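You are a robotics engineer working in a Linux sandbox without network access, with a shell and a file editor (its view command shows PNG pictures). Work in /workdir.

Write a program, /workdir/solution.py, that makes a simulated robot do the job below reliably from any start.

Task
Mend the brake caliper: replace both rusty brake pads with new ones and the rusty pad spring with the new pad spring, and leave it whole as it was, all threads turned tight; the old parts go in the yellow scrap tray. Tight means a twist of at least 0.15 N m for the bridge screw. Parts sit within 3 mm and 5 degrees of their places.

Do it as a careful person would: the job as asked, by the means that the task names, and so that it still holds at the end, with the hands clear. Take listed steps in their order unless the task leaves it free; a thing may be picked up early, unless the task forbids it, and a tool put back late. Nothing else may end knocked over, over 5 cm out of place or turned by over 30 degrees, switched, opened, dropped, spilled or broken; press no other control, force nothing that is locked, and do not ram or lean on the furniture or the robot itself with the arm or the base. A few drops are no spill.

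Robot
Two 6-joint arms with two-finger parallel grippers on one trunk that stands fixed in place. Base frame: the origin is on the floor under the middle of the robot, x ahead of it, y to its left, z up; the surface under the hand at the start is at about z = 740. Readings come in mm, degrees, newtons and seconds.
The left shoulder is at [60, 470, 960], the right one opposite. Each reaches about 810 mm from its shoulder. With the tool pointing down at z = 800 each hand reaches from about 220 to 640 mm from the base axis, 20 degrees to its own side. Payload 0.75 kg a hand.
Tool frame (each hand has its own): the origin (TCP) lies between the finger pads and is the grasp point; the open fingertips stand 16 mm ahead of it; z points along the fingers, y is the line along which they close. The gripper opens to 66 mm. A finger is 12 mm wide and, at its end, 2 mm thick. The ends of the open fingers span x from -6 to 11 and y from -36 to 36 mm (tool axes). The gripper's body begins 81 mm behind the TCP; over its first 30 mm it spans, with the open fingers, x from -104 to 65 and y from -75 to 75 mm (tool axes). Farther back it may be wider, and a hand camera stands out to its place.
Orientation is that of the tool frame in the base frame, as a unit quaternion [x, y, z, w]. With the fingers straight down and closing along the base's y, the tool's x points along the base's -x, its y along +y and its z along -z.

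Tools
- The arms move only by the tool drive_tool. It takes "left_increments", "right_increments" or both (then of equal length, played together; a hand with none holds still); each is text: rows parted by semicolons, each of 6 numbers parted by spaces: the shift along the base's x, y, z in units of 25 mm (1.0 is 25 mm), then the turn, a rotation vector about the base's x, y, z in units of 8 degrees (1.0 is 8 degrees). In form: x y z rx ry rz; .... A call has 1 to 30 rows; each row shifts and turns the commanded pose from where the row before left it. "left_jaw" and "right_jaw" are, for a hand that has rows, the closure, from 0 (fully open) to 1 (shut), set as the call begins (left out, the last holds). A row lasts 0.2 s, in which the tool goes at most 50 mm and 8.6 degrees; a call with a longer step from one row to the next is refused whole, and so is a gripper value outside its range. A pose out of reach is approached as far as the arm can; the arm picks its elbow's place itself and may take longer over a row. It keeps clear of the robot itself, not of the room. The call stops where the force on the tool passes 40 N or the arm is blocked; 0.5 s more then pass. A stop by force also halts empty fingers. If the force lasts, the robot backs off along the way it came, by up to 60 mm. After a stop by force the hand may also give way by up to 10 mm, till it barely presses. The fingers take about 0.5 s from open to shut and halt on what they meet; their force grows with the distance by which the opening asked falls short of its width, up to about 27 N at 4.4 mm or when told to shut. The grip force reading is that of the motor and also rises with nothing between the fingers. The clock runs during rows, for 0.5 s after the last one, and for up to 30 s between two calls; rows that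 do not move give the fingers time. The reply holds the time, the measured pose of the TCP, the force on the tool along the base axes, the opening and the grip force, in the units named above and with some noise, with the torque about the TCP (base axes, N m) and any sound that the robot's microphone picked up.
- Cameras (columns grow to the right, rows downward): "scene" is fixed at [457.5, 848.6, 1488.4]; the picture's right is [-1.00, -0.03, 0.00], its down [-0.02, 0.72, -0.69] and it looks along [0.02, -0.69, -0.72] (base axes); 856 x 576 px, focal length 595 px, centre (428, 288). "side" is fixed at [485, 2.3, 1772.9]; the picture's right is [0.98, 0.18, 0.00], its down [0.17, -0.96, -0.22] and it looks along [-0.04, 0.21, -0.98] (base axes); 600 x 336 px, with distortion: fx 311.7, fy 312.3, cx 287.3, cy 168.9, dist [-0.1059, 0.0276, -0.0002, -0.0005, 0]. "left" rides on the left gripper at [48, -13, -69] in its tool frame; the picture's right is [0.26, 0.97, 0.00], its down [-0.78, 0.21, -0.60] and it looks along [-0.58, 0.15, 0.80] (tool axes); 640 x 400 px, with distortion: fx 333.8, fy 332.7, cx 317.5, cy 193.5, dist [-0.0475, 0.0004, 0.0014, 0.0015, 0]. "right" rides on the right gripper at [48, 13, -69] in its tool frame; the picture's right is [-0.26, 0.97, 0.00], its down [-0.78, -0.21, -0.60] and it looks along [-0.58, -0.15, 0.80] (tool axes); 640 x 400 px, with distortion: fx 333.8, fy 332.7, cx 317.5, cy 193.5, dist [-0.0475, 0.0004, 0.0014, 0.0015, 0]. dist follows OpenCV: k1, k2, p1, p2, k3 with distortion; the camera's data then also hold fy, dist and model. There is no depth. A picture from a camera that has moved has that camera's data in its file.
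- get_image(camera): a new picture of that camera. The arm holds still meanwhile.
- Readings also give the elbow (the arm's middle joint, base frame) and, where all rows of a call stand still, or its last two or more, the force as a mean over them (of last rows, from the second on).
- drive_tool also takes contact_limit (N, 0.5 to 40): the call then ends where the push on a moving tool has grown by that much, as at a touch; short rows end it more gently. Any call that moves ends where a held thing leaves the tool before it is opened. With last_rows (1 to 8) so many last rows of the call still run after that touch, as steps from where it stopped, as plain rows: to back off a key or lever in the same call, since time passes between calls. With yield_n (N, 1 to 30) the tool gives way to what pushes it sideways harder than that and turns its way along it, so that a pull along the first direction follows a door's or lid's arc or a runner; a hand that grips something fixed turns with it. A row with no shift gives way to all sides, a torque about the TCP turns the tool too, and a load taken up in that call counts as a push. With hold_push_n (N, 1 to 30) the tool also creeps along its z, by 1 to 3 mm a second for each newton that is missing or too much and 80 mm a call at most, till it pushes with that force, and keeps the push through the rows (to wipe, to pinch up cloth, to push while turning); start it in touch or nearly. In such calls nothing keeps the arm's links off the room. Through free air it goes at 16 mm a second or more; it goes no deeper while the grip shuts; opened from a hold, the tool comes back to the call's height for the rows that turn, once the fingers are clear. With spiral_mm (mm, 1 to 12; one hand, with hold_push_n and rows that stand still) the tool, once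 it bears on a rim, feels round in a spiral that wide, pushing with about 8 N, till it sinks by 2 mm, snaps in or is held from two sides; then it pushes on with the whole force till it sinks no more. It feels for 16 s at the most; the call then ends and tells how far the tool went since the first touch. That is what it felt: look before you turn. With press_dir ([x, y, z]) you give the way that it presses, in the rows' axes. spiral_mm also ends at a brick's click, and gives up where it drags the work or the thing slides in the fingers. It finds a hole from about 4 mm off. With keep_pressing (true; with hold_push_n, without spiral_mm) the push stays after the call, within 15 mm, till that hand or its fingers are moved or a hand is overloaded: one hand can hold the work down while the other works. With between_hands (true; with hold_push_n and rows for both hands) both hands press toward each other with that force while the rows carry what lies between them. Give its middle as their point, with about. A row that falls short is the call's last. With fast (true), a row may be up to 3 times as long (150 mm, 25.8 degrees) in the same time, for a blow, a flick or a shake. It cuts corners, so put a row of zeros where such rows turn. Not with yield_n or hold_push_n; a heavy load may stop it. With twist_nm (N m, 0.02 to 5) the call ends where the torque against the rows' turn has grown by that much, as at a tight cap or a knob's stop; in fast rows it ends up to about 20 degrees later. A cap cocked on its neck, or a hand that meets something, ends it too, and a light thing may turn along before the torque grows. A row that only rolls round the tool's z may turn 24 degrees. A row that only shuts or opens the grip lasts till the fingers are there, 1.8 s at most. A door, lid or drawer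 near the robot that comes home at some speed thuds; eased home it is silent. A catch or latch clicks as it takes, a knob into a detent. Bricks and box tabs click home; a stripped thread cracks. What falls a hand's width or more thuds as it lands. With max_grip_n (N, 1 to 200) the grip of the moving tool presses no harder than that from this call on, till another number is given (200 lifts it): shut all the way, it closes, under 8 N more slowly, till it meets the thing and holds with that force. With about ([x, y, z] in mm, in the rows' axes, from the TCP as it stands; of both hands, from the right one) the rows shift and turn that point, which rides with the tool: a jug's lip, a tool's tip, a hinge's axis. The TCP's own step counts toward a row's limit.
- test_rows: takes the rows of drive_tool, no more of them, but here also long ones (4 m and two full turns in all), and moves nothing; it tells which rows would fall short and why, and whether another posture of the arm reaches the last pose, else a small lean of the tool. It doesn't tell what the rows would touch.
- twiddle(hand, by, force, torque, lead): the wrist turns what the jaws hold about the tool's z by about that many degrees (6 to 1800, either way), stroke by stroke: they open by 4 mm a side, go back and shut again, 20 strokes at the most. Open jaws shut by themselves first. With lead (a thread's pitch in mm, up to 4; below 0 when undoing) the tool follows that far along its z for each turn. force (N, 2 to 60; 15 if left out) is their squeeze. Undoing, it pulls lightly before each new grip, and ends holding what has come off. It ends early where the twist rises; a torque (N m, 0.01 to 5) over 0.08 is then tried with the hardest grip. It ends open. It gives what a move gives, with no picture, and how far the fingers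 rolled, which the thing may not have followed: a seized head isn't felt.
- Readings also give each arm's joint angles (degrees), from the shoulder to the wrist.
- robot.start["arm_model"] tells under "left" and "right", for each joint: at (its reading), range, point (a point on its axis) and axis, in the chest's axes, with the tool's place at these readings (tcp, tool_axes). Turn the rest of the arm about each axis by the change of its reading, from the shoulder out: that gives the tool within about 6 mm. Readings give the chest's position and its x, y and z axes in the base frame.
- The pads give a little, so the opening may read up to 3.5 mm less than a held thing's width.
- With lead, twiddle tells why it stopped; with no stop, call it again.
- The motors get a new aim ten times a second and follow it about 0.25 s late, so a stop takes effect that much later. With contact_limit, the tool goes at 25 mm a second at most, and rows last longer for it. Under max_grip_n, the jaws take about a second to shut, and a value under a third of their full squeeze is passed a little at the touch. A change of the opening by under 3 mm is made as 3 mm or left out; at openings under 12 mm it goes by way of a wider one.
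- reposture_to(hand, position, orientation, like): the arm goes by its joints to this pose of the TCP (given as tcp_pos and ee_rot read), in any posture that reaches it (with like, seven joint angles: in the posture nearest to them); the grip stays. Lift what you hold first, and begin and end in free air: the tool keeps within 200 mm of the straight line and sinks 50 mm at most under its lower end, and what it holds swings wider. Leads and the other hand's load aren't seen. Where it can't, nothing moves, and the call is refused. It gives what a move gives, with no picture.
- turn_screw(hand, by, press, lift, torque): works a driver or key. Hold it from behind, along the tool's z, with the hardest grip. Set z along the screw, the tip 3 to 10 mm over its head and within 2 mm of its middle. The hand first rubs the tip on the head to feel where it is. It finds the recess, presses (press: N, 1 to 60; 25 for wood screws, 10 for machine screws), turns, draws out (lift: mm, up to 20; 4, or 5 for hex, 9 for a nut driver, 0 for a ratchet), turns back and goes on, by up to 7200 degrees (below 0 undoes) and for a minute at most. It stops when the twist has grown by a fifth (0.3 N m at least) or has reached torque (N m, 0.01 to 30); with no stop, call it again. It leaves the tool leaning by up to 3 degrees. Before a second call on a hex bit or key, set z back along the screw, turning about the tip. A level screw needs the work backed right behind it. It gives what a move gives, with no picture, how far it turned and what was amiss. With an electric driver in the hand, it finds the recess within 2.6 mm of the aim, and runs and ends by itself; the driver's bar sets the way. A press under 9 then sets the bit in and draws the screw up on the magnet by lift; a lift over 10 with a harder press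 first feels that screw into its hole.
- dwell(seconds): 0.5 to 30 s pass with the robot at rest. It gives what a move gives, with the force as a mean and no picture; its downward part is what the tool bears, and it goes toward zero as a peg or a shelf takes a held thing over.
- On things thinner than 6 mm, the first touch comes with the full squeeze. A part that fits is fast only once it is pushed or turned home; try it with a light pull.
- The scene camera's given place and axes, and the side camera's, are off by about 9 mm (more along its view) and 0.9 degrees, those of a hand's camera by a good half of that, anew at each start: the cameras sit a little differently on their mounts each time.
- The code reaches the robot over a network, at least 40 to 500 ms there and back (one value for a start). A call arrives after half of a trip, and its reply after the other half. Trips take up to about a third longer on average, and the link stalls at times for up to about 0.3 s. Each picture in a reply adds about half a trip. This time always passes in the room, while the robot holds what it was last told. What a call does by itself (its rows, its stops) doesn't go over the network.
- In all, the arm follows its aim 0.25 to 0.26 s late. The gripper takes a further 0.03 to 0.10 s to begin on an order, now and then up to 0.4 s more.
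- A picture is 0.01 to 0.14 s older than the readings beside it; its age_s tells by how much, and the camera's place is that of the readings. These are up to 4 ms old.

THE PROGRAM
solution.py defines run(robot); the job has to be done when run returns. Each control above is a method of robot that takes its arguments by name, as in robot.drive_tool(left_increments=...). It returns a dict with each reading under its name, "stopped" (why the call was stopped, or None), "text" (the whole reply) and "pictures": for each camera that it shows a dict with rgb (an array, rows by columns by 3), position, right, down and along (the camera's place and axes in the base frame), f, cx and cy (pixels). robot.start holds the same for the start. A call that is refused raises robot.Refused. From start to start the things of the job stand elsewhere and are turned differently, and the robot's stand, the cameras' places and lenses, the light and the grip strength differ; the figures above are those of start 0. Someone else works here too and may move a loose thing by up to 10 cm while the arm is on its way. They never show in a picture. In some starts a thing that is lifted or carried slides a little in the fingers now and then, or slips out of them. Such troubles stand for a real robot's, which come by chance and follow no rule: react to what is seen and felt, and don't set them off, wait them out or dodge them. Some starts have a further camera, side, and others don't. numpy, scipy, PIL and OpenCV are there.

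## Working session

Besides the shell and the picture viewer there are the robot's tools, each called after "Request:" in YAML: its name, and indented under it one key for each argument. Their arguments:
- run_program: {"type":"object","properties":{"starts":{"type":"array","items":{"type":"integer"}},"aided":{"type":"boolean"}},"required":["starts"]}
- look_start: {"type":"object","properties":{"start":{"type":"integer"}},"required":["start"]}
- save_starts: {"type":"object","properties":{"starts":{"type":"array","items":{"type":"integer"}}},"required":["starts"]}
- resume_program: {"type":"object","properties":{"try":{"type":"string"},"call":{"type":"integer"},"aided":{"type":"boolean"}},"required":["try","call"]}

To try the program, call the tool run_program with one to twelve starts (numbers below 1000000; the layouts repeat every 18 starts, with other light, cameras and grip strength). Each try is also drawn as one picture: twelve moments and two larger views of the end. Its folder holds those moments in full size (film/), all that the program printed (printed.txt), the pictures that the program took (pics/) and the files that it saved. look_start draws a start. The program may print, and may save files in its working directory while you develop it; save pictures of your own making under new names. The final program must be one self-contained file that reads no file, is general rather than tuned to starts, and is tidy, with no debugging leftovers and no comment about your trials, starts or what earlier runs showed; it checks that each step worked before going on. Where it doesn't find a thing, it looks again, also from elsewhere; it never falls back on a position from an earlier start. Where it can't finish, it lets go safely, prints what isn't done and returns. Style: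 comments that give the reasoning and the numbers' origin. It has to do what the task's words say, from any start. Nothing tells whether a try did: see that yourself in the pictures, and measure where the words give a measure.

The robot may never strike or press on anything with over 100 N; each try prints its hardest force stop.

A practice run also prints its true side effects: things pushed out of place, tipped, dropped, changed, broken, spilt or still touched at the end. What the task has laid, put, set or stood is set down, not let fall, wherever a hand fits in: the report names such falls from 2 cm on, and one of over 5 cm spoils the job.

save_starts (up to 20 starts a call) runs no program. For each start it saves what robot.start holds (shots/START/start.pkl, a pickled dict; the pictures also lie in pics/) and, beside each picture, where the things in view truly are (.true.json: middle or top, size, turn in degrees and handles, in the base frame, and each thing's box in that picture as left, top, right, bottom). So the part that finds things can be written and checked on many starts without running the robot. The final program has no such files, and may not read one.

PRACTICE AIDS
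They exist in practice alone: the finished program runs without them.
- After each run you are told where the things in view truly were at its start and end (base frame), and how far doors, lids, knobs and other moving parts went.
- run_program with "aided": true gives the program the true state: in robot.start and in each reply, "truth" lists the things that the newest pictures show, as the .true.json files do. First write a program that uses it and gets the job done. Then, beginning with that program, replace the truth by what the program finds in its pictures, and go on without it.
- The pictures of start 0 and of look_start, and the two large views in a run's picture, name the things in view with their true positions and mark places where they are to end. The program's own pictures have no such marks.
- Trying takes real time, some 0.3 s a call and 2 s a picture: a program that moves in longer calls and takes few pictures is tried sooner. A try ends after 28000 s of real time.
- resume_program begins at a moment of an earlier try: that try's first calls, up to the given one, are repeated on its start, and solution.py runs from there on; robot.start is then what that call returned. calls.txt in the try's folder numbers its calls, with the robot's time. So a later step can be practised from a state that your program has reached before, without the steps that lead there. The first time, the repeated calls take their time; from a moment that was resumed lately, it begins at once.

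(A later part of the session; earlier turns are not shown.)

```bash
cd /workdir && cat src/h_hand.py
```

```text
# ---------------------------------------------------------------------------------------------
# Picking parts up and setting them down.
# ---------------------------------------------------------------------------------------------

# The tool's pose in the part's axes, the opening it reads, the opening to come with, and an added
# cost if the grip is a makeshift.
Grip = namedtuple("Grip", "pose width opening extra")


def pinches(point, axis, width, play, extra=0., slant=0):
    """Grips from above that close along an axis at a point of a part, at every lean about it.

    A fingertip that leans, or slants to the other one's side, reaches lower with one corner, so
    it grips higher."""
    grips = []
    for closing in (axis, -axis):
        for lean in range(-45, 46, 5):
            along = turn(closing * lean) @ -EZ
            axes = turn(np.cross(axis, EZ) * slant) @ np.array([np.cross(closing, along), closing, along]).T
            tips = np.add(point, EZ * (4 * abs(axes[2, 0]) + .4 * (width + play) * abs(axes[2, 1])))
            grips.append(Grip(pose(tips - axes @ TIP, axes), width, width + play, extra))
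    return grips


def all_round(points, axis, width, play, extra, depths=(5, 3, 1.5, 0, -1), step=10):
    """Grips along an axis that come from any side; the farther past a point they reach, the better."""
    grips = []
    for along in turn(np.outer(range(0, 360, step), axis)) @ np.roll(axis, 1):
        for closing in (axis, -axis):
            axes = np.array([np.cross(closing, along), closing, along]).T
            grips += [Grip(pose(point + depth * along - axes @ TIP, axes), width, width + play,
                           extra + (depths[0] - depth) / 3) for point in points for depth in depths]
    return grips


def blindness(place, grips):
    """A cost for grips that lean so far to the camera's side that it sees a part only edge-on."""
    low = -np.array([place[2, :3] @ grip.pose[:3, 0] for grip in grips])
    return np.where(low < .73, 10 * (low - .5).clip(0), np.inf)


def stance(shape, rotation):
    """The shape on the bench in this attitude."""
    return pose((0, 0, BENCH - (shape.corners @ rotation[2]).min()), rotation)


class Part(Thing):
    """A thing to be carried. `draw` is how far it has to rise to be out of the caliper.

    `makeshifts` are grips good enough to fetch it out of a corner or to set it up after a fall.
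    `tilts` are turns in which it may be put down if upright cannot be done, with their cost."""

    def __init__(self, name, shape, paint, period, draw, grips, makeshifts, tilts=()):
        self.stances = [(stance(shape, rotation), cost) for rotation, cost in ((np.eye(3), 0), *tilts)]
        super().__init__(name, shape, paint, resting(self.stances[0][0][2, 3] - BENCH, period))
        self.grips, self.makeshifts, self.draw = grips, makeshifts, draw
        self.flats = [rest for rest, _ in self.stances if max(abs(rest[2, :3])) > .999]     # the stable ones
        self.niches = []        # bases, and poses in them, that hold it closely
        self.dropped = False    # whether it has been lifted and not set down since

    def admits(self, grip):
        """Whether the open hand gets to a grip without touching the part itself."""
        hand, points = hand_shape(round(grip.opening)), carry(inv(grip.pose), self.shape.spots[::2])
        return all(hand.clearance(points + EZ * back).min() > 1 for back in (0, 12, 30))


def held_doubt(local, mm, degrees, twist=.4):
    """The doubt about a held part: between flat fingers it can slide and swing, but hardly twist."""
    to_part = np.kron(np.eye(2), local[:3, :3].T) @ lever(local[:3, 3] - TIP)
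    return to_part @ spread((mm, .25, mm), (twist, degrees, twist)) @ to_part.T


class Handler(Mover):
    RELAY = 5.      # what setting a part down on the way and gripping it anew counts, in strain

    def strains(self, grips, places, lift):
        """For each arm, place and grip: the worst strain of coming, gripping and lifting."""
        tools = places[:, None] @ np.array([grip.pose for grip in grips])
        worst = [np.max([arm.strain(tools), arm.strain(raised(tools, lift)), arm.strain(backed(tools, 40))], axis=0)
                 for arm in self.arms]
        return np.array(worst) + [grip.extra for grip in grips]

    def clear(self, part, place, grip, others=None, berth=0.):
        """Whether there is room for the hand to come and to shut; a makeshift grip does with half the margin."""
        others = self.scenery(without=self.riders(part)) if others is None else others
        return all(self.room(backed(place @ grip.pose, back), gap, others, 3.5 if grip.extra else 7, berth) > 0
                   for back, gap in ((0, grip.opening), (40, grip.opening), (20, grip.opening), (0, grip.width)))

    def clear_of_bench(self, part, rest, grip, drop=.5):
        return self.clear(part, shifted(rest, (450, 0, drop)), grip, [])

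    def taking(self, part, grips):
        """For each arm and grip, the cost of taking the part from where it is."""
        here = part.place()
        costs = self.strains(grips, here[None], self.lift_of(part)) + blindness(here, grips)
        costs[..., [not (np.isfinite(costs[..., g]).any() and self.clear(part, here, grip))
                    for g, grip in enumerate(grips)]] = np.inf
        return costs

    def any_grips(self, part):
        """Whatever grips work where the part lies, the best one from each side."""
        grips, here, chosen = [*part.grips, *part.makeshifts], part.place(), {}
        costs = self.strains(grips, here[None], self.lift_of(part)).min(0)[0] + blindness(here, grips)
        for grip in (grips[g] for g in np.argsort(costs)[:np.isfinite(costs).sum()]):
            side = tuple(grip.pose[:3, :3].round(1).ravel())
            if side not in chosen and len(chosen) < 60 and part.admits(grip) and self.clear(part, here, grip):
                chosen[side] = grip
        return list(chosen.values())

    def righting_grips(self, part, rest):
        """For a part lying on the bench: a few grips by which it can be set up, leaning least."""
        grips, ups = part.makeshifts, [up for up, _ in part.stances if up[2, 2] > .1]
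        drops = -(np.array([rest, *ups])[:, None] @ np.array([grip.pose for grip in grips]))[..., 2, 2]
        leans = np.degrees(np.arccos(drops.clip(-1, 1)))
        costs = ((leans[0] ** 2 + leans[1:] ** 2) / 500 + [grip.extra for grip in grips] + blindness(rest, grips)
                 + np.where((leans[0] < 55) & (leans[1:] < 65), 0, np.inf))
        chosen = {}
        for u, g in zip(*np.unravel_index(np.argsort(costs, axis=None)[:np.isfinite(costs).sum()], costs.shape)):
            side, grip = tuple(grips[g].pose[:3, :3].round(1).ravel()), grips[g]
            if len(chosen) < 4 and side not in chosen and all(
                    self.clear_of_bench(part, each, grip) for each in (rest, ups[u])) and part.admits(grip):
                chosen[side] = grip
        return list(chosen.values())

    def bench_places(self, part, rest=None):
        """Poses on bare bench that leave 20 mm free all round the part, upright unless told.

        Farther out than x = 570 the arms aim badly."""
        rest = part.rests[0] if rest is None else rest
        xs, ys = np.arange(240, 700, 5.), np.arange(-540, 540, 5.)
        ground = lattice(xs, ys, [BENCH]).reshape(-1, 3)
        others = self.scenery(without=self.riders(part))
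        free = np.min([self.gaps(ground + EZ * height, others) - height for height in (2, 14)], axis=0) > -.1
        for snag in self.snags:
            free &= norm((ground - snag)[:, :2], axis=1) > 50
        places = np.array([pose((x, y, 0), rot_z(yaw)) for x in range(320, 571, 25)
                           for y in range(-450, 451, 25) for yaw in range(0, 360, 20)]) @ rest
        points = places[:, :2, :3] @ part.shape.spots[::10].T + places[:, :2, 3:]
        cells = np.int32((points[:, 0] - xs[0]) / 5), np.int32((points[:, 1] - ys[0]) / 5)
        for usable in (free & self.bare(ground), free):
            margin = 5 * cv2.distanceTransform(np.uint8(usable).reshape(len(xs), -1), cv2.DIST_L2, 3)
            fitting = margin[cells].min(1) > 20
            if fitting.sum() > 100:
                break
        return places[fitting]

    def plan(self, part, places, lift, care=1., extra=0.):
        """The cost of bringing a part to one of these places, and the arm and grip to begin with.

        The last item is None, or a pose on the bench where the part has to be gripped anew."""
        here, grips, rest = part.place(), part.grips, None
        if here[2, 2] < .9 and places[:, 2, 2].min() < .9:     # it lies on its side, and may stay so
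            grips, rest = self.any_grips(part) or grips, max(part.flats, key=lambda flat: flat[2, :3] @ here[2, :3])
        take = self.taking(part, grips)
        leave = care * self.strains(grips, places, lift) + np.reshape(extra, (-1, 1))
        direct, index = cheapest(take + leave, lambda a, p, g: self.clear(part, places[p], grips[g]))
        best = (direct, self.arms[index[0]], grips[index[2]], None) if index else (np.inf, None, None, None)
        if direct > self.RELAY + 1 and np.isfinite(take).any():
            finish = np.array([[cheapest(row[:, g], lambda p: self.clear(part, places[p], grip), 4)[0]
                                for g, grip in enumerate(grips)] for row in leave])
            spots = self.bench_places(part, rest)
            between = self.strains(grips, spots, 25) / 2
            legs = take + between, between + finish[:, None]
            way = norm(spots[:, :3, 3] - here[:3, 3], axis=1) + norm(spots[:, :3, 3] - places[0, :3, 3], axis=1)
            totals = sum(leg.min((0, 2)) for leg in legs) + way / 600 + self.RELAY

            # These totals leave out whether the hand has room, so they only bound the cost from below.
            for s in np.argsort(totals)[:80]:
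                if totals[s] >= best[0] - .3:
                    break
                (first, index), (second, _) = (
                    cheapest(leg[:, s], lambda a, g: self.clear(part, spots[s], grips[g]), 12) for leg in legs)
                total = first + second + way[s] / 600 + self.RELAY
                if total < best[0]:
                    best = total, self.arms[index[0]], grips[index[1]], spots[s]
        return best

    def plan_aside(self, part, grips, take, drop=.5):
        """The arm, grip and place by which a part best gets onto the bench near the caliper.

        A part that cannot be set upright yet is laid where a next grip can do that."""
        best = np.inf, None, None, None
        for rest, cost in part.stances:
            costs = take + [cost if self.clear_of_bench(part, rest, grip, drop) else np.inf for grip in grips]
            if costs.min() >= best[0]:
                continue
            places = self.bench_places(part, rest)
            extra = sum(norm(places[:, :3, 3] - thing.place()[:3, 3], axis=1) for thing in (part, self.caliper)) / 200
            onward = self.righting_grips(part, rest) if rest[2, 2] < .1 else None
            if onward == []:
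                continue
            if onward:
                strains = self.strains(onward, places, 65).min(0)
                extra += strains.min(1) / 2

            @lru_cache(maxsize=None)
            def goes_on(p, berth):
                return not onward or self.clear(part, raised(places[p], .5), onward[strains[p].argmin()], berth=berth)

            costs = costs + self.strains(grips, places, 25) / 2 + extra[:, None]
            # A tilted part gives way as it lands, and then the hand sinks up to 16 mm lower than planned.
            for berth, risk in ((16, 0), (6, 4)):
                total, index = cheapest(costs + risk, lambda a, p, g: goes_on(p, berth / 2) and self.clear(
                    part, raised(places[p], drop), grips[g], berth=berth), 2000)
                if index:
                    break
            if total < best[0]:
                best = total, self.arms[index[0]], grips[index[2]], places[index[1]]
        if np.isinf(best[0]):
            raise Trouble("no hand can put the %s on the bench" % part.name)
        return best[1:]

    def best_place(self, arm, places, lift, extra=0.):
        """Of these places, the one that suits the grip the hand has; the last 3 mm the part may drop."""
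        part = arm.held
        costs = self.strains([arm.grip], places, lift)[self.arms.index(arm), :, 0] + extra
        _, index = cheapest(costs, lambda p: self.clear(part, raised(places[p], 3), arm.grip))
        if index is None:
            raise Trouble("the %s cannot be put in its place from this grip" % part.name)
        return places[index]

    def put_aside(self, arm):
        """Sets the held part on the bench. If it has to be left tilted, it topples and is looked for anew."""
        part, take = arm.held, np.array([[[0 if each is arm else np.inf]] for each in self.arms])
        try:
            _, _, place = self.plan_aside(part, [arm.grip], take, 5)
        except Trouble:
            # It has swung too far in the fingers, so it is put down as it hangs from an upright hand.
            rest = stance(part.shape, DOWN @ arm.grip.pose[:3, :3].T)
            places = self.bench_places(part, raised(rest, max(0, BENCH - carry(rest @ arm.grip.pose, TIP)[2])))
            place = self.best_place(arm, places, 25, norm(places[:, :3, 3] - part.place()[:3, 3], axis=1) / 200)
        self.set_down(arm, None, place)
        if max(abs(place[2, :3])) < .999:
            self.forget(part)

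    def bring_out(self, part):
        """Fetches a part out of a corner, or sets it up after a fall."""
        grips = self.any_grips(part)
        if not grips:
            raise Lost(part, "lies where no hand gets at it")
        arm, grip, _ = self.plan_aside(part, grips, self.taking(part, grips))
        self.pick(arm, part, grip)
        self.put_aside(arm)

    def lift_of(self, part):
        """How far a part has to rise to be free: the rack's slots are 16 mm deep, and a part that
        lies on its side may swing down."""
        return (part.draw if part.base is self.caliper else 30) + 35 * min(1, 1 - part.place()[2, 2])

    def sees(self, arm, part, ends=0.):
        """Corrects the belief from where the hand is now. Returns whether the part shows there."""
        picture = self.snap(arm)
        if part.base:
            self.learn(picture, arm, part.base)
        return self.learn(picture, arm, part, count=20, ends=ends)

    def pick(self, arm, part, grip):
        def tool(back=0):
            return backed(part.place() @ grip.pose, back)

        def check():
            # Someone may have moved it meanwhile, unless it is in the caliper.
            if not self.sees(arm, part) and part.base is not self.caliper:
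                raise Lost(part, "is not where it was")

        self.use(arm)
        arm.open_to(grip.opening)
        if arm.joints_for(tool(90)) is not None:
            self.travel(arm, tool(90))
            self.sees(arm, part)
        self.travel(arm, tool(40))
        check()
        for _ in range(3):
            if not arm.approach(tool(16), 6, 1.2, 2):
                arm.glide(tool(50))
                raise Lost(part, "is not as free as it seemed")
            check()
            arm.approach(tool(), 3, 1.5, 1, tries=2)
            if norm(arm.miss(tool())[:3]) < 3.5:    # else a finger has come down on top of something
                break
        arm.shut()
        if not -2.2 < arm.gap - grip.width < (.6 * (grip.opening - grip.width) if grip.extra else 3):
            arm.open_to(grip.opening)
            arm.glide(backed(arm.place(), 40))
            raise Lost(part, "was not between the fingers")
        # Shutting centres the part and squares it to the fingers; in their plane it stays put.
        nominal, lift, crooked = inv(grip.pose), self.lift_of(part), grip.extra > 0
        part.doubted, part.dropped = False, True
        rest = part.base, part.on(part.base) if part.base else part.place()
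        local = motion(change_between(nominal, part.on(arm), TIP) * (1, 0, 1, 0, 1, 0), TIP) @ nominal
        self.put(part, arm, local, held_doubt(local, 1, 1.2 + 3 * crooked, .4 + 3 * crooked))
        arm.held, arm.grip, gripped = part, grip._replace(pose=inv(local), extra=1), arm.place()
        # A pad may cant and wedge in its slot; lifting in stages keeps the pull under about 20 N.
        for height in np.linspace(0, lift, int(lift / 40) + 2)[1:]:
            stopped = arm.glide(raised(gripped, height), 4) or arm.miss(raised(gripped, height))[2] > 20
            if stopped:
                break
        else:
            arm.settle(raised(gripped, lift), 4, 4, tries=3)
        if stopped or arm.miss(raised(gripped, lift))[2] > 6:
            arm.lower(gripped)
            self.release(arm, *rest, spread(1.5, 2))
            raise Stuck("the %s does not come free" % part.name)
        self.check_hold(arm)

    def check_hold(self, arm, over=None):
        """Makes sure the part is still held, and sees how it sits now; it creeps in any grip."""
        part = arm.held
        if arm.gap < arm.grip.width / 2:
            raise Lost(part, "slipped out of the fingers")
        picture = self.snap(arm)
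        if over:
            self.learn(picture, arm, over)
        self.widen(part, held_doubt(part.on(arm), 1, 1, .2))
        if not self.learn(picture, arm, part, count=15, share=.7):
            self.refit(picture, arm)
        arm.grip = arm.grip._replace(pose=inv(part.on(arm)))
        return picture

    def refit(self, picture, arm):
        """Finds the held part after it has slid, or swung about the line between the fingertips."""
        part, tool = arm.held, arm.place()
        others, trials, least = self.scenery(arm, self.riders(part)), [], 20
        axes, was = np.kron(np.eye(2), tool[:3, :3]), part.on(arm)
        for swing, slide, twist in ((0, 3.5, .5), (0, 12, .5), *((angle, 3.5, 5) for angle in range(-90, 91, 15))):
            result = fit(picture, arm.camera(), [(part.shape, tool @ turned(was, EY * swing, TIP))], others,
                         axes @ spread((slide, .5, 3.5), (twist, 7, twist)) @ axes.T, carry(tool, TIP), search=True)
            if result.good(least, .6, .3):
                trials.append((result.share - 5 / result.count - abs(swing) / 900, twist,
                               inv(tool) @ result.step @ tool @ turned(was, EY * swing, TIP)))
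                if result.good(40, .8):
                    break
            if twist < 1:   # steel mirrors what is near it, so a poor fit alone does not prove a swing
                least = max(least, .8 * result.count)
        if trials:
            _, twist, local = max(trials, key=lambda trial: trial[0])
            self.put(part, arm, local, held_doubt(local, 1, 1.5, min(twist, 1.5)))
            self.learn(picture, arm, part, count=15)

    def carrying(self, arm, place):
        """The tool's pose that brings the held part to a place."""
        return place @ inv(arm.held.on(arm))

    def release(self, arm, base, local, doubt):
        part, arm.held = arm.held, None
        part.dropped = False
        self.put(part, base, local, doubt)
        arm.follow([arm.joints])    # takes the push off, lest the hand jump as it opens
        arm.open_to(arm.grip.opening)
        arm.glide(backed(arm.place(), 20), 4)
        arm.glide(backed(arm.place(), 20), 6)

    def set_down(self, arm, base, local):
        """Stands the held part on the bench or on a base, feeling for the surface."""
        def tool(height):
            return self.carrying(arm, raised(base.place() @ local if base else local, height))

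        self.travel(arm, tool(25))
        self.check_hold(arm, base)
        if not (arm.approach(tool(10), 4, 3, 2.5, tries=3) or base) and len(self.snags) < 3:
            self.snags.append(local[:3, 3])
            arm.rise(40)
            raise Trouble("the %s met something above the bench" % arm.held.name)
        for depth in (4, 8, 12, 16):
            arm.glide(tool(-depth), 2.5, touching=True)
            if -arm.miss(tool(-depth))[2] > 3.5:
                break
        reached = level(arm.held.on(base) if base else arm.held.place(), [local])
        self.release(arm, base, reached, upright_doubt(reached, 2, 2))
```

```bash
cd /workdir && cat src/g_move.py src/f_cell.py
```

```text
# ---------------------------------------------------------------------------------------------
# Getting about without touching anything, and looking at things.
# ---------------------------------------------------------------------------------------------

STAND = (stand_shape(), pose((0, 0, BENCH)))
# Bench points to look at in turn when a thing has to be searched for all over.
LOOKOUTS = [(x, y) for x in (400, 600) for y in (-130, 130, -390, 390)]


def cheapest(costs, allowed, most=300):
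    """The lowest finite cost in an array whose index passes a test, and that index."""
    for flat in np.argsort(costs, axis=None)[:most]:
        index = np.unravel_index(flat, costs.shape)
        if np.isfinite(costs[index]) and allowed(*index):
            return costs[index], index
    return np.inf, None


def leaning(arm, point, lean, yaw):
    """The fingertips at a point, the hand leaning back toward its shoulder, then turned about it."""
    out = unit((point - arm.shoulder) * (1, 1, 0))
    axes = turn(np.cross(out, EZ) * lean) @ rot_z(np.degrees(np.arctan2(out[1], out[0]))) @ DOWN
    return turned(pose(point - axes @ TIP, axes), EZ * yaw, point)


class Mover(Cell):
    def __init__(self, robot, things):
        super().__init__(robot, things)
        self.busy, self.album, self.snags, self.searches = None, [], [], 0
        self.floor = BENCH + 120    # until all is found the hands stay above everything on the bench

    def gaps(self, points, obstacles, berth=0.):
        """How far each point is from the bench, or from a berth round the stand and the obstacles (60 at most)."""
        gaps = np.minimum(points[:, 2] - self.floor, 60.)
        for shape, place in (STAND, *obstacles):
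            local = carry(inv(place), points)
            near = norm(local - shape.middle, axis=1) < shape.radius + 60
            if near.any():
                gaps[near] = np.minimum(gaps[near], shape.clearance(local[near]) - berth)
        return gaps

    def room(self, tool, gap, obstacles, margin=0., berth=0.):
        """The least distance between the hand and anything else.

        It is counted beyond a margin, which shrinks to nothing toward the fingertips."""
        hand = hand_shape(round(gap))
        points = np.vstack([hand.corners, hand.spots[::5]])
        margins = margin * np.clip((TIP[2] - points[:, 2] - 8) / 35, 0, 1)
        least = (self.gaps(carry(tool, points), obstacles, berth) - margins).min()
        for shape, place in obstacles:
            corners = carry(inv(tool) @ place, shape.corners[::3])
            corners = corners[corners[:, 2] < -50]
            least = min(least, hand.clearance(corners).min(initial=60) - margin - berth)
        return least

    def use(self, arm):
        """Only one arm is over the bench at a time."""
        if self.busy not in (None, arm):
            self.go(self.busy, PARKED)
        self.busy = arm

    def way(self, arm, goal):
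        """Joints along as low an arch to a goal as the things in between allow; None if none does."""
        load = self.riders(arm.held) if arm.held else []
        obstacles = self.scenery(without=load)
        cargo = np.vstack([[TIP], *(carry(thing.on(arm), thing.shape.corners) for thing in load)])

        def room(q):
            tool = arm.place(q)
            return min(self.room(tool, arm.gap, obstacles), self.gaps(carry(tool, cargo), obstacles).min())

        start, pace = arm.joints, 4 if load else 6
        needed, best = min(20, room(start) - 3, room(goal) - 3), (-np.inf,)
        for lift in (0, 4, 8, 13, 20, 30):
            high = hoisted(start, lift), hoisted(goal, lift)
            path = sweep(start, high[0], 3) + sweep(*high, pace) + sweep(high[1], goal, 3)
            best = max(best, (min(room(q) for q in path), -lift, path if lift else path[1:-1]))
            if best[0] >= needed:
                break
        return best[2] if best[0] >= min(needed, 6) and room(start) > 1 else None

    def go(self, arm, goal):
        """Goes to joint angles; a hand that is hemmed in first rises straight up."""
        for _ in range(4):
            path = self.way(arm, goal)
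            if path:
                stopped = arm.follow(path)
                if stopped:
                    arm.rise(40)
                    raise Trouble("the %s arm was stopped on its way: %s" % (arm.side, stopped))
                return
            arm.rise(30)
        raise Trouble("the %s arm has no free way" % arm.side)

    def travel(self, arm, tool):
        self.use(arm)
        self.go(arm, arm.path_through([tool])[0])

    def view(self, point, distance, bearing=0, arms=None):
        """Takes a hand to where its camera sees a point from about this bearing, unhidden.

        Returns that arm, or None if there is no such place."""
        arms = arms or [arm for arm in self.arms if arm.held] or self.arms
        obstacles = self.scenery(without=[arm.held for arm in self.arms])
        rolls, leans = np.arange(-140, 141, 20), (0, 12, 24, 36)
        # The fingers fill the picture's lower half, so the point is put 12 degrees above its middle.
        sight = distance * unit(np.array([.05, -.22, 1]))

        def viewpoint(arm, lean, roll):
            axes = pose(rotation=leaning(arm, point, lean, 0)[:3, :3] @ rot_z(-roll))
            return shifted(axes, point - carry(arm.camera(axes), sight))

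        def allowed(a, *index):
            tool = tools[(a, *index)]
            hidden = first_hit(arms[a].camera(tool), sight[None], obstacles)[0][0] < 1 - 45 / distance
            return not hidden and self.room(tool, arms[a].gap, obstacles) > (60 if arms[a].held else 25) - 1

        tools = np.array([[[viewpoint(arm, lean, roll) for roll in rolls] for lean in leans] for arm in arms])
        costs = np.array([arm.strain(each) / 3 + 2 * (arm is not self.busy) for arm, each in zip(arms, tools)])
        _, index = cheapest(costs + ((rolls - bearing) / 35) ** 2, allowed)
        if index is None:
            return None
        arm = arms[index[0]]
        self.travel(arm, tools[index])
        return arm

    def inspect(self, thing, distance, bearing=0, arms=None, along=()):
        """Looks at a thing with a hand's camera. Returns what learn() does."""
        top = np.r_[thing.place()[:2, 3], carry(thing.place(), thing.shape.corners)[:, 2].max()]
        for farther in (1, 1.25, 1.55):
            arm = self.view(top, distance * farther, bearing, arms)
            if arm:
                break
        else:
            return 0.
        picture = self.snap(arm)
        seen = self.learn(picture, arm, thing, along)
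        if distance >= 200 and not arm.held:
            self.album.append((picture.paint[GREY] - picture.paint[STEEL] > .6, picture.lens, arm.camera()))
        return seen

    def lookouts(self, last):
        """Pictures to search in, with the camera's pose, what may hide things, and the error (mm)."""
        if last is not None:
            for bearing in (-60, 60):
                yield from self.lookout(last, 300, bearing)
        for name in sorted(set(self.casts) - {"left", "right"}):
            if self.busy and not self.busy.held:
                self.go(self.busy, PARKED)
            picture = self.picture(name)
            yield picture, picture.given, [STAND, *self.scenery()], 20
        for bearing in (0, 80, -80):
            for spot in LOOKOUTS:
                yield from self.lookout(spot, 380, bearing)

    def top_at(self, spot):
        """The point over a spot on the bench that is level with the known things around it."""
        column = np.r_[spot[:2], BENCH] + np.outer(np.arange(0, 150, 5), EZ)
        near = [shape.clearance(carry(inv(place), column)) < 20 for shape, place in self.scenery()]
        return column[max([0, *(np.flatnonzero(np.any(near, axis=0)) - 3)])]

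    def lookout(self, spot, distance, bearing):
        arm = self.view(self.top_at(spot), distance, bearing)
        if arm:
            picture = self.snap(arm)
            yield picture, arm.camera(), [STAND, *self.scenery(arm)], 15

    def find(self, thing, tries=30):
        """Searches the bench for an upright thing, with what sits in it, and confirms it from nearer by."""
        fitted = [part for part in self.things if part.base is thing]
        whole = joined((thing.shape, np.eye(4)), *((part.shape, part.local) for part in fitted))
        for picture, camera, others, error in islice(self.lookouts(thing.last), tries):
            found = [place for _, place in hunt(picture, camera, whole, thing.paint, thing.rests, others)
                     if all(shape.clearance(carry(inv(other) @ place, whole.spots[::5])).min() > -error / 3
                            for shape, other in self.scenery())]
            for place in found[:1]:
                self.put(thing, None, level(place, thing.rests), upright_doubt(place, error, 3))
                if self.inspect(thing, 200 + 1.2 * whole.radius, along=fitted):
                    return True
                self.put(thing, None, None, SURE)
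        return False

    def witnesses(self, point):
        """Three pictures of the surroundings of a point, from above anything that may have fallen there."""
        if self.busy:
            self.busy.rise(BENCH + 190 - self.busy.place()[2, 3])
        floor, self.floor, witnesses = self.floor, BENCH + 150, []
        self.searches += 1      # each search looks from other sides than the one before
        try:
            for bearing in np.array([0, -100, 100]) + wrapped(27 * self.searches, 70):
                arm = self.view(np.maximum(self.top_at(point), (-np.inf, -np.inf, BENCH + 30)), 330, bearing)
                if arm:
                    arm.open_to(FULL_GAP)
                    picture = self.snap(arm)
                    witnesses.append(Witness(picture, arm.camera(), [STAND, *self.scenery(arm)]))
        finally:
            self.floor = floor
        return witnesses

    def leads(self, part):
        """Points to look for a part at: where it was last, then wherever its paint shows near there."""
        tried = [part.last]
        yield part.last
        for picture, camera, others, _ in self.lookouts(part.last):
            for point in patches(picture, camera, part.paint, BENCH + 10, 30, picture.uncovered(camera, others))[:2]:
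                apart = [norm((point - other)[:2]) for other in tried]
                if min(apart) > 40 and apart[0] < 420:
                    tried.append(point)
                    yield point

    def whereabouts(self, part, near):
        """Poses, any side up, in which a part may lie near a point; the likeliest first."""
        witnesses, others, found = self.witnesses(near), self.scenery(), []
        # A pose in a close slot is hard to hit on by chance, so each slot is tried as it is.
        niches = [base.place() @ local for base, local in part.niches if base.known()]
        scores = [presence(witnesses, part.shape, part.paint, niche) for niche in niches]
        slotted = [niches[np.argmax(scores)]] if max(scores) > .5 else []

        def checked(score, place):
            doubt, about, shares = spread(3, 4), carry(place, part.shape.middle), []
            for witness in witnesses:
                result = fit(witness.picture, witness.camera, [(part.shape, place)], witness.others, doubt, about)
                shares.append(result.share * result.good(12, .5))
                if shares[-1]:
                    place, doubt = result.step @ place, result.covariance + spread(.7, .3)
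            return score * np.mean(shares), place

        def gaps(points):
            return self.gaps(points, others)

        for point in clusters(witnesses, part.paint, near, gaps)[:3] if witnesses else []:
            guesses = likeliest(witnesses, part.shape, point, gaps)
            found += sorted((checked(*guess) for guess in guesses), key=lambda entry: -entry[0])[:1]
        return slotted + [place for worth, place in sorted(found, key=lambda entry: -entry[0])
                          if worth > 0 and gaps(carry(place, part.shape.spots)).min() < 9]

    def bare(self, points):
        """For each point, whether some earlier picture showed plain bench there."""
        seen = np.zeros(len(points), bool)
        for grey, lens, camera in self.album:
            local = carry(inv(camera), points)
            pixels = lens.pixels(local)
            shown = lens.shows(pixels) & (local[:, 2] > 50)
            seen[shown] |= grey[tuple(np.int32(pixels[shown].T[::-1]))]
        return seen


def resting(height, period):
    return [pose((0, 0, BENCH + height), rot_z(yaw)) for yaw in range(0, period, 15)]


def level(place, rests):
    """The resting pose nearest to a fitted one, at its spot and heading."""
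    rest = max(rests, key=lambda each: each[2, :3] @ place[2, :3])
    return pose(np.r_[place[:2, 3], rest[2, 3]], rot_z(yaw_of(place @ inv(rest))) @ rest[:3, :3])


def upright_doubt(place, mm, degrees):
    """The doubt about a thing on the bench, in its own axes, whichever of its sides is up."""
    axes = np.kron(np.eye(2), place[:3, :3])
    return axes.T @ standing(mm, degrees) @ axes


# ---------------------------------------------------------------------------------------------
# What the program believes about the work cell, and how pictures correct it.
# ---------------------------------------------------------------------------------------------

# Deviations of Arm.errors before any picture: the task's figures for the joints and the camera's
# mount, and what such a model leaves unexplained (0.4 mm, 0.15 degrees).
ARM_DOUBT = np.r_[1.2, 1.2, 1.5, 3, 3, 3, 4, 4, 3, .7, .7, 6, 4, 6, .4, .4, .4, .4, .4, .4, .15, .15, .15]
SURE = spread(.05, .05)


def standing(mm, degrees):
    """The doubt about a thing that rests on a level surface."""
    return spread((mm, mm, .3), (.2, .2, degrees))


class Thing:
    """A shape on a base: a fixture, another part, a hand, or (None) the bench.

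    `local` is its pose in the base's axes, None while unknown; `errors` corrects that pose."""

    def __init__(self, name, shape, paint=None, rests=()):
        self.name, self.shape, self.paint, self.rests = name, shape, paint, rests
        self.base = self.local = self.last = None
        self.doubted = False    # whether its place is only a search's guess
        self.errors = np.zeros(6)

    def place(self):
        local = self.local @ motion(self.errors)
        return self.base.place() @ local if self.base else local

    def on(self, base):
        return inv(base.place()) @ self.place()

    def known(self):
        return self.local is not None and (not isinstance(self.base, Thing) or self.base.known())

    def lineage(self):
        """Itself and all that carries it."""
        chain = [self]
        while chain[-1].base:
            chain.append(chain[-1].base)
        return chain


class Cell:
    """A Kalman filter over both arms' errors and the poses of all things."""

    def __init__(self, robot, things):
        self.robot, self.things = robot, things
        self.arms = [Arm(robot, side) for side in ("left", "right")]
        for arm in self.arms:
            arm.fingers = Thing("fingers", None)
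            arm.fingers.base, arm.fingers.local = arm, np.eye(4)
        members = [*self.arms, *things, *(arm.fingers for arm in self.arms)]
        ends = np.cumsum([len(member.errors) for member in members])
        self.state, self.doubt = np.zeros(ends[-1]), np.zeros((ends[-1], ends[-1]))
        for member, end in zip(members, ends):
            member.span = np.arange(end - len(member.errors), end)
            member.errors = self.state[member.span[0]:end]
        for arm in self.arms:
            self.doubt[arm.span, arm.span] = ARM_DOUBT ** 2
        self.casts = {name: Picture(data).cast for name, data in robot.start["pictures"].items()}

    def put(self, thing, base, local, doubt):
        """Starts the belief about a thing afresh; the doubt is about its own axes."""
        thing.base, thing.local, thing.errors[:] = base, local, 0
        self.doubt[thing.span] = self.doubt[:, thing.span] = 0
        self.doubt[np.ix_(thing.span, thing.span)] = doubt

    def widen(self, thing, doubt):
        self.doubt[np.ix_(thing.span, thing.span)] += doubt

    def forget(self, thing):
        """Gives up the belief about a thing, all but where it last was for sure."""
        if thing.known() and not thing.doubted:
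            thing.last = thing.place()[:3, 3]
        for arm in self.arms:
            arm.held = None if arm.held is thing else arm.held
        self.put(thing, None, None, SURE)

    def riders(self, thing):
        return [other for other in self.things if other.known() and thing in other.lineage()]

    def scenery(self, arm=None, without=()):
        """All that is known to be there, with the arm's own fingers."""
        if arm:
            arm.fingers.shape = finger_shape(round(arm.gap, 1))
        return [(thing.shape, thing.place()) for thing in self.things + ([arm.fingers] if arm else [])
                if thing.known() and thing not in without]

    def picture(self, camera):
        return Picture(self.robot.get_image(camera=camera)["pictures"][camera], self.casts[camera])

    def snap(self, arm):
        """A picture from the hand; the arm's left-over error is carried on to this posture."""
        picture = self.picture(arm.side)
        arm.joints = arm.inverse(picture.given @ inv(arm.mount))
        kept, local = arm.nearness(arm.joints) * .95, arm.span[-6:]
        self.state[local] *= kept
        self.doubt[local] *= kept
        self.doubt[:, local] *= kept
        self.doubt[local, local] += (1 - kept ** 2) * ARM_DOUBT[-6:] ** 2
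        arm.seen_at = arm.joints
        return picture

    def learn(self, picture, arm, thing, along=(), count=30, share=.6, ends=.3):
        """Fits a thing's outline, with that of the things `along`, and corrects the state by it.

        Returns the share of the outline that agreed; 0, and no change, if it does not show about there."""
        others = [] if thing is arm.fingers else self.scenery(arm, (thing, *along))
        camera, place = arm.camera(), thing.place()
        about = carry(place, thing.shape.middle)
        slopes = np.zeros((6, len(self.state)))
        for k in np.unique(np.concatenate([member.span for member in (arm, *thing.lineage())])):
            self.state[k] += .01
            slopes[:, k] = 100 * change_between(place, camera @ inv(arm.camera()) @ thing.place(), about)
            self.state[k] -= .01
        expected = slopes @ self.doubt @ slopes.T + spread(.1, .05)
        unsure = np.sqrt(np.trace(expected[:3, :3])) * picture.focal[0] / norm(about - camera[:3, 3])
        result = fit(picture, camera, [(each.shape, each.place()) for each in (thing, *along)], others,
                     expected, about, search=unsure > 6)
        change = change_between(np.eye(4), result.step, about)
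        if not result.good(count, share, ends) or change @ np.linalg.solve(expected, change) > 60:
            return 0.
        gain = self.doubt @ slopes.T @ np.linalg.inv(expected)
        self.state += gain @ change
        self.doubt -= gain @ (expected - result.covariance) @ gain.T
        return result.share

    def learn_fingers(self, picture, arm):
        """The fingers' outline tells how the camera sits on its mount."""
        arm.fingers.shape = finger_shape(round(arm.gap, 1))
        return self.learn(picture, arm, arm.fingers)
```

```bash
cd /workdir && cat src/e_arm.py; cat trv.sh; cat x_slip.py
```

```text
# ---------------------------------------------------------------------------------------------
# The arms. Joint angles here: azimuth, upper arm from upright, elbow bend, forearm roll, wrist
# bend, tool roll. All zero is the arm stretched straight up.
# ---------------------------------------------------------------------------------------------

DOWN = np.diag([-1., 1, -1])        # fingers straight down, closing along the base's y
TIP = np.array([3., 0, 16])         # between the fingertips, in the tool's axes
FULL_GAP = 66.
# The ranges of robot.start["arm_model"] in these angles, less a margin for sag. The elbow keeps
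# 17 degrees of bend, since a stretched arm cannot correct its reach.
LOWEST = np.array([-170, -85, 17, -165, 12, -168.])
HIGHEST = np.array([170, 80.3, 160, 165, 121, 168.])
# Half of the band in which each joint's friction holds it still, from reversing small steps.
FRICTION = np.array([.15, .8, .42, .15, .2, .15])
# Where the middle of that band lies, since the arm sags, and by how much this may differ.
SAG, SAG_RANGE = np.array([[0, -.8, -.55, 0, 0, 0], [.3, .9, .8, .4, .5, .4]])
PARKED = np.array([0, -20, 115, 0, 85, 0.])
STILL = "0 0 0 0 0 0"


class Trouble(Exception):
    """A step did not work."""


class Stuck(Trouble):
    """A part does not follow a light pull."""


class Lost(Trouble):
    """A thing is not where it was believed to be."""

    def __init__(self, thing, how):
        super().__init__("the %s %s" % (thing.name, how))
        self.thing = thing


def sweep(start, goal, pace):
    """Joints along the even way from start to goal; a pace of 6 is about 50 mm a row."""
    count = int(abs(goal - start) @ (1.2, 1.2, 1, 1, 1, .8) / pace) + 1
    return [start + (goal - start) * (k + 1) / count for k in range(count)]


def hoisted(q, angle):
    """Raising the upper arm lifts the hand by about 7 mm a degree; the wrist makes up for its tilt."""
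    return np.clip(q + (0, -angle, 0, 0, angle, 0), LOWEST, HIGHEST)


class Arm:
    """One arm: its kinematics, its calibration and moves that land where they are meant to."""

    def __init__(self, robot, side):
        self.robot, self.side = robot, side
        model = robot.start["arm_model"][side]
        points = np.array(model["point"])
        self.shoulder = points[1] + np.round(robot.start["chest position"])
        self.links = [norm(b - a) for a, b in
                      ((points[1], points[3]), (points[3], points[5]), (points[5], model["tcp"]))]
        self.sag, self.held, self.adrift, self.touching, self.rows_played = SAG, None, True, False, 0
        self.base = self.grip = None
        self.joints = self.aim = self.inverse(self.reading(robot.start))
        self.note(robot.start)
        self.mount = inv(self.reading(robot.start)) @ camera_pose(robot.start["pictures"][side])
        # Joint offsets (6), shoulder shift (3), sag of shoulder and elbow (2), camera mount (6),
        # and what is left over near the posture of the last picture (6).
        self.errors, self.seen_at = np.zeros(23), self.joints

    def reading(self, reply):
        return pose(reply[self.side + "_tcp_pos"],
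                    Rotation.from_quat(reply[self.side + "_ee_rot"]).as_matrix())

    def chain(self, q):
        """Elbow, wrist and the tool's pose, as the motors would report them."""
        base = rot_z(q[0])
        upper, fore = base @ rot_y(q[1]), base @ rot_y(q[1] + q[2])
        tool = fore @ rot_z(q[3]) @ rot_y(q[4]) @ rot_z(q[5])
        elbow = self.shoulder + self.links[0] * upper[:, 2]
        wrist = elbow + self.links[1] * fore[:, 2]
        return elbow, wrist, pose(wrist + self.links[2] * tool[:, 2], tool)

    def forward(self, q):
        return self.chain(q)[2]

    def inverse(self, tools):
        """Joints for one or many reported poses, elbow up; beyond reach it comes out straight."""
        upper, fore, hand = self.links
        wrist = tools[..., :3, 3] - hand * tools[..., :3, 2] - self.shoulder
        far = norm(wrist, axis=-1)
        rise, inner, bend = np.arccos(np.clip(
            [wrist[..., 2] / far, (far ** 2 + upper ** 2 - fore ** 2) / (2 * upper * far),
             (far ** 2 - upper ** 2 - fore ** 2) / (2 * upper * fore)], -1, 1))
        azimuth, pitch = np.arctan2(wrist[..., 1], wrist[..., 0]), rise - inner + bend
        ca, sa, cp, sp = np.cos(azimuth), np.sin(azimuth), np.cos(pitch), np.sin(pitch)
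        forearm = np.array([[ca * cp, sa * cp, -sp], [-sa, ca, 0 * ca], [ca * sp, sa * sp, cp]])
        m = np.einsum("ij...,...jk->ik...", forearm, tools[..., :3, :3])
        return np.degrees(np.stack([azimuth, rise - inner, bend, np.arctan2(m[1, 2], m[0, 2]),
                                    np.arccos(np.clip(m[2, 2], -1, 1)), np.arctan2(m[2, 1], -m[2, 0])], -1))

    def rough_joints(self, tools):
        return self.inverse(shifted(tools, -self.errors[6:9])) - self.errors[:6]

    def strain(self, tools):
        """How ill poses suit the arm: its aim scatters as it stretches and as the hand leans."""
        q = self.rough_joints(tools)
        lean = np.degrees(np.arccos(np.clip(-tools[..., 2, 2], -1, 1)))
        spare = np.minimum(q - LOWEST, HIGHEST - q).min(-1)
        cost = (np.clip(50 - q[..., 2], 0, None) / 11) ** 2 + (lean / 22) ** 2 + (q[..., 5] / 200) ** 2
        return np.where((spare > 3) & (lean < 68), cost + np.clip(7 - spare, 0, None) ** 2 / 4, np.inf)

    def nearness(self, q):
        return np.exp(-.5 * np.sum(((q - self.seen_at) / (15, 15, 25, 25, 25, 80)) ** 2))

    def place(self, q=None):
        """The true pose of the tool at these joint readings."""
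        q, errors = self.joints if q is None else q, self.errors
        bent = q + errors[:6]
        bent[1:3] += errors[9:11] * (np.sin(np.radians([q[1], q[1] + q[2]])) - (.75, 1))
        tool = shifted(self.forward(bent), errors[6:9])
        return motion(errors[17:] * self.nearness(q), tool[:3, 3]) @ tool

    def camera(self, tool=None):
        return (self.place() if tool is None else tool) @ motion(self.errors[11:17], TIP) @ self.mount

    def joints_for(self, tool):
        """The readings at which the tool truly has this pose; None if the arm cannot take it."""
        q = self.rough_joints(tool)
        for _ in range(2):
            q = self.inverse(tool @ inv(self.place(q)) @ self.forward(q))
        return q if np.all((q >= LOWEST) & (q <= HIGHEST)) else None

    def note(self, reply):
        self.reply = reply
        self.gap = reply[self.side + "_finger_gap"]
        self.joints = self.inverse(self.reading(reply))

    def anchor(self):
        """Rows are steps from the robot's own command; this sets that command to a known pose.

        A stop moves the command, and over many rows it creeps by some millimetres."""
        aim, self.rows_played = self.forward(self.aim), 0
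        try:
            self.note(self.robot.reposture_to(
                hand=self.side, position=aim[:3, 3].tolist(), like=self.reply[self.side + "_joint angles"],
                orientation=Rotation.from_matrix(aim[:3, :3]).as_quat().tolist()))
            self.adrift = bool(self.reply["stopped"])
        except self.robot.Refused:
            self.adrift = True

    def drive(self, aims, jaw=None, rest=0):
        """Plays joint aims, one a row. Returns the reason if the robot stopped the call."""
        if self.adrift or (self.rows_played > 36 and not self.touching):
            self.anchor()
        poses, rows = [self.forward(q) for q in (self.aim, *aims)], []
        for a, b in zip(poses, poses[1:]):
            row = change_between(a, b) / (25, 25, 25, 8, 8, 8)
            parts = int(max(norm(row[:3]) / 1.95, norm(row[3:]) / 1.07)) + 1
            rows += [" ".join("%.6f" % x for x in row / parts)] * parts
        rows += [STILL] * rest
        self.rows_played += len(rows)
        options = {} if jaw is None else {self.side + "_jaw": float(np.clip(jaw, 0, 1))}
        for first in range(0, len(rows), 30):
            options[self.side + "_increments"] = ";".join(rows[first:first + 30])
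            try:
                reply = self.robot.drive_tool(**options)
            except self.robot.Refused as refusal:
                self.adrift = True
                raise Trouble("a move was refused: %s" % refusal) from refusal
            self.note(reply)
            stopped = reply["stopped"] or ("out of reach" in reply["text"] and "out of reach")
            if stopped:
                self.aim = self.joints + self.sag
                self.anchor()
                if self.held and "left the tool" in stopped:
                    raise Lost(self.held, "slipped out of the fingers")
                return stopped
        if len(aims):
            self.aim = aims[-1]

    def follow(self, path, touching=False, rest=0):
        """Moves the joints along a path, the aims leading each joint by its sag and friction."""
        lead, band = self.aim - self.joints, 1.3 * FRICTION
        if not (self.touching or self.adrift):
            self.sag = np.clip(self.sag, lead - band, lead + band).clip(SAG - SAG_RANGE, SAG + SAG_RANGE)
        aims, slack, last = [], np.clip(lead - self.sag, -band, band), self.joints
        for q in path:
            step = q - last
            wanted = np.sign(step) * np.maximum(FRICTION, np.sign(step) * slack)
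            slack = slack + (wanted - slack) * np.clip(abs(step) / .08, 0, 1)
            aims.append(q + self.sag + slack)
            last = q
        self.touching = touching
        return self.drive(aims, rest=rest)

    def path_through(self, poses):
        path = [self.joints_for(tool) for tool in poses]
        if any(q is None for q in path):
            raise Trouble("the %s arm cannot reach %s" % (self.side, poses[-1][:3, 3].round()))
        return path

    def glide(self, target, pace=8., touching=False):
        """Goes straight to a pose, in rows of `pace` mm and at most half as many degrees."""
        start = self.place()
        change = change_between(start, target)
        count = int(max(norm(change[:3]), 2 * norm(change[3:])) / pace) + 1
        poses = [motion(change * (k + 1) / count, start[:3, 3]) @ start for k in range(count)]
        return self.follow(self.path_through(poses), touching)

    def miss(self, target, point=TIP):
        """How far a point of the tool is from where the target pose puts it, and the turn left."""
        tool = self.place()
        return change_between(tool, target, carry(tool, point))

    def settle(self, target, sideways=1., upright=1.5, point=TIP, tries=6):
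        """Nudges the tool in free air until it is at the pose; friction leaves it short at first."""
        for _ in range(tries):
            miss, tool = self.miss(target, point), self.place()
            if norm(miss[:2]) < sideways and abs(miss[2]) < upright and norm(miss[3:]) < 1.2:
                return True
            miss[3:] *= norm(miss[3:]) > 1
            if self.glide(motion(miss, carry(tool, point)) @ tool, 10):
                break
        return False

    def approach(self, target, pace, sideways, upright, tries=6):
        """Glides to a pose and settles there. Returns whether nothing was in the way."""
        if not self.glide(target, pace):
            self.settle(target, sideways, upright, tries=tries)
        return norm(self.miss(target)[:3]) < 7

    def lower(self, target, enough=1.5, point=TIP, presses=(1, 4, 7)):
        """Sinks to a pose against light contact, and tells how far above it the tool stays.

        The arm gives about 2 mm for each newton, so aiming 7 mm too deep is still a light push."""
        for press in presses:
            self.glide(raised(target, -press), 3, touching=True)
            high = -self.miss(target, point)[2]
            if high < enough:
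                break
        return high

    def rise(self, height):
        """Goes straight up by so much; where it cannot, the upper arm lifts the hand in an arc."""
        target = raised(self.place(), height)
        if height > 5 and self.joints_for(target) is not None:
            self.glide(target)
        elif height > 5:
            self.follow(sweep(self.joints, hoisted(self.joints, height / 7), 2))

    def open_to(self, gap):
        self.drive([], jaw=1 - gap / FULL_GAP, rest=2)

    def shut(self):
        self.drive([], jaw=1, rest=4)
#!/bin/sh
# trv.sh run from to : trace without the routine caliper fits
awk -v a=$2 -v b=$3 '$1>=a && $1<=b' /workdir/runs/$1/trace.txt | grep -v "caliper ok\|CHECKPOINT" | sed 's/  */ /g; s/\[ /[/g; s/ \]/]/g; s/learn#/#/; s/ tilt / t/g; s/ yaw / y/g' | cut -c1-${4:-150}


# ---- practice only: lets parts go at random points of a carry, to exercise the recovery ----
_rng = np.random.default_rng(); _drive0 = Arm.drive; SLIPS = dict(rate=.3, bridge=0., most=5)
def _slippy(self, aims, jaw=None, rest=0):
    if self.held and len(aims) and _S.get('fuse') is not None and not self.touching:
        way = np.cumsum(norm(np.diff([self.forward(q)[:3, 3] for q in (self.aim, *aims)], axis=0), axis=1))
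        if way[-1] > _S['fuse']:
            k = np.searchsorted(way, _S['fuse']); _S['fuse'] = None; SLIPS['most'] -= 1
            _drive0(self, aims[:k + 1]); tr('INJECT', _vs(self.held)); _drive0(self, [], jaw=1 - (self.gap + 9) / 66, rest=4)
            raise Lost(self.held, 'let go')
        _S['fuse'] -= way[-1]
    return _drive0(self, aims, jaw, rest)
Arm.drive = _slippy
def _arm_fuse(self, arm, part, grip):
    on = SLIPS['most'] > 0 and _rng.random() < SLIPS['bridge' if part is self.bridge else 'rate']
    _S['fuse'] = (_rng.uniform(15, 70) if _rng.random() < .45 else _rng.uniform(70, 450)) if on else None
_wrap(Handler, 'pick', _arm_fuse)
```

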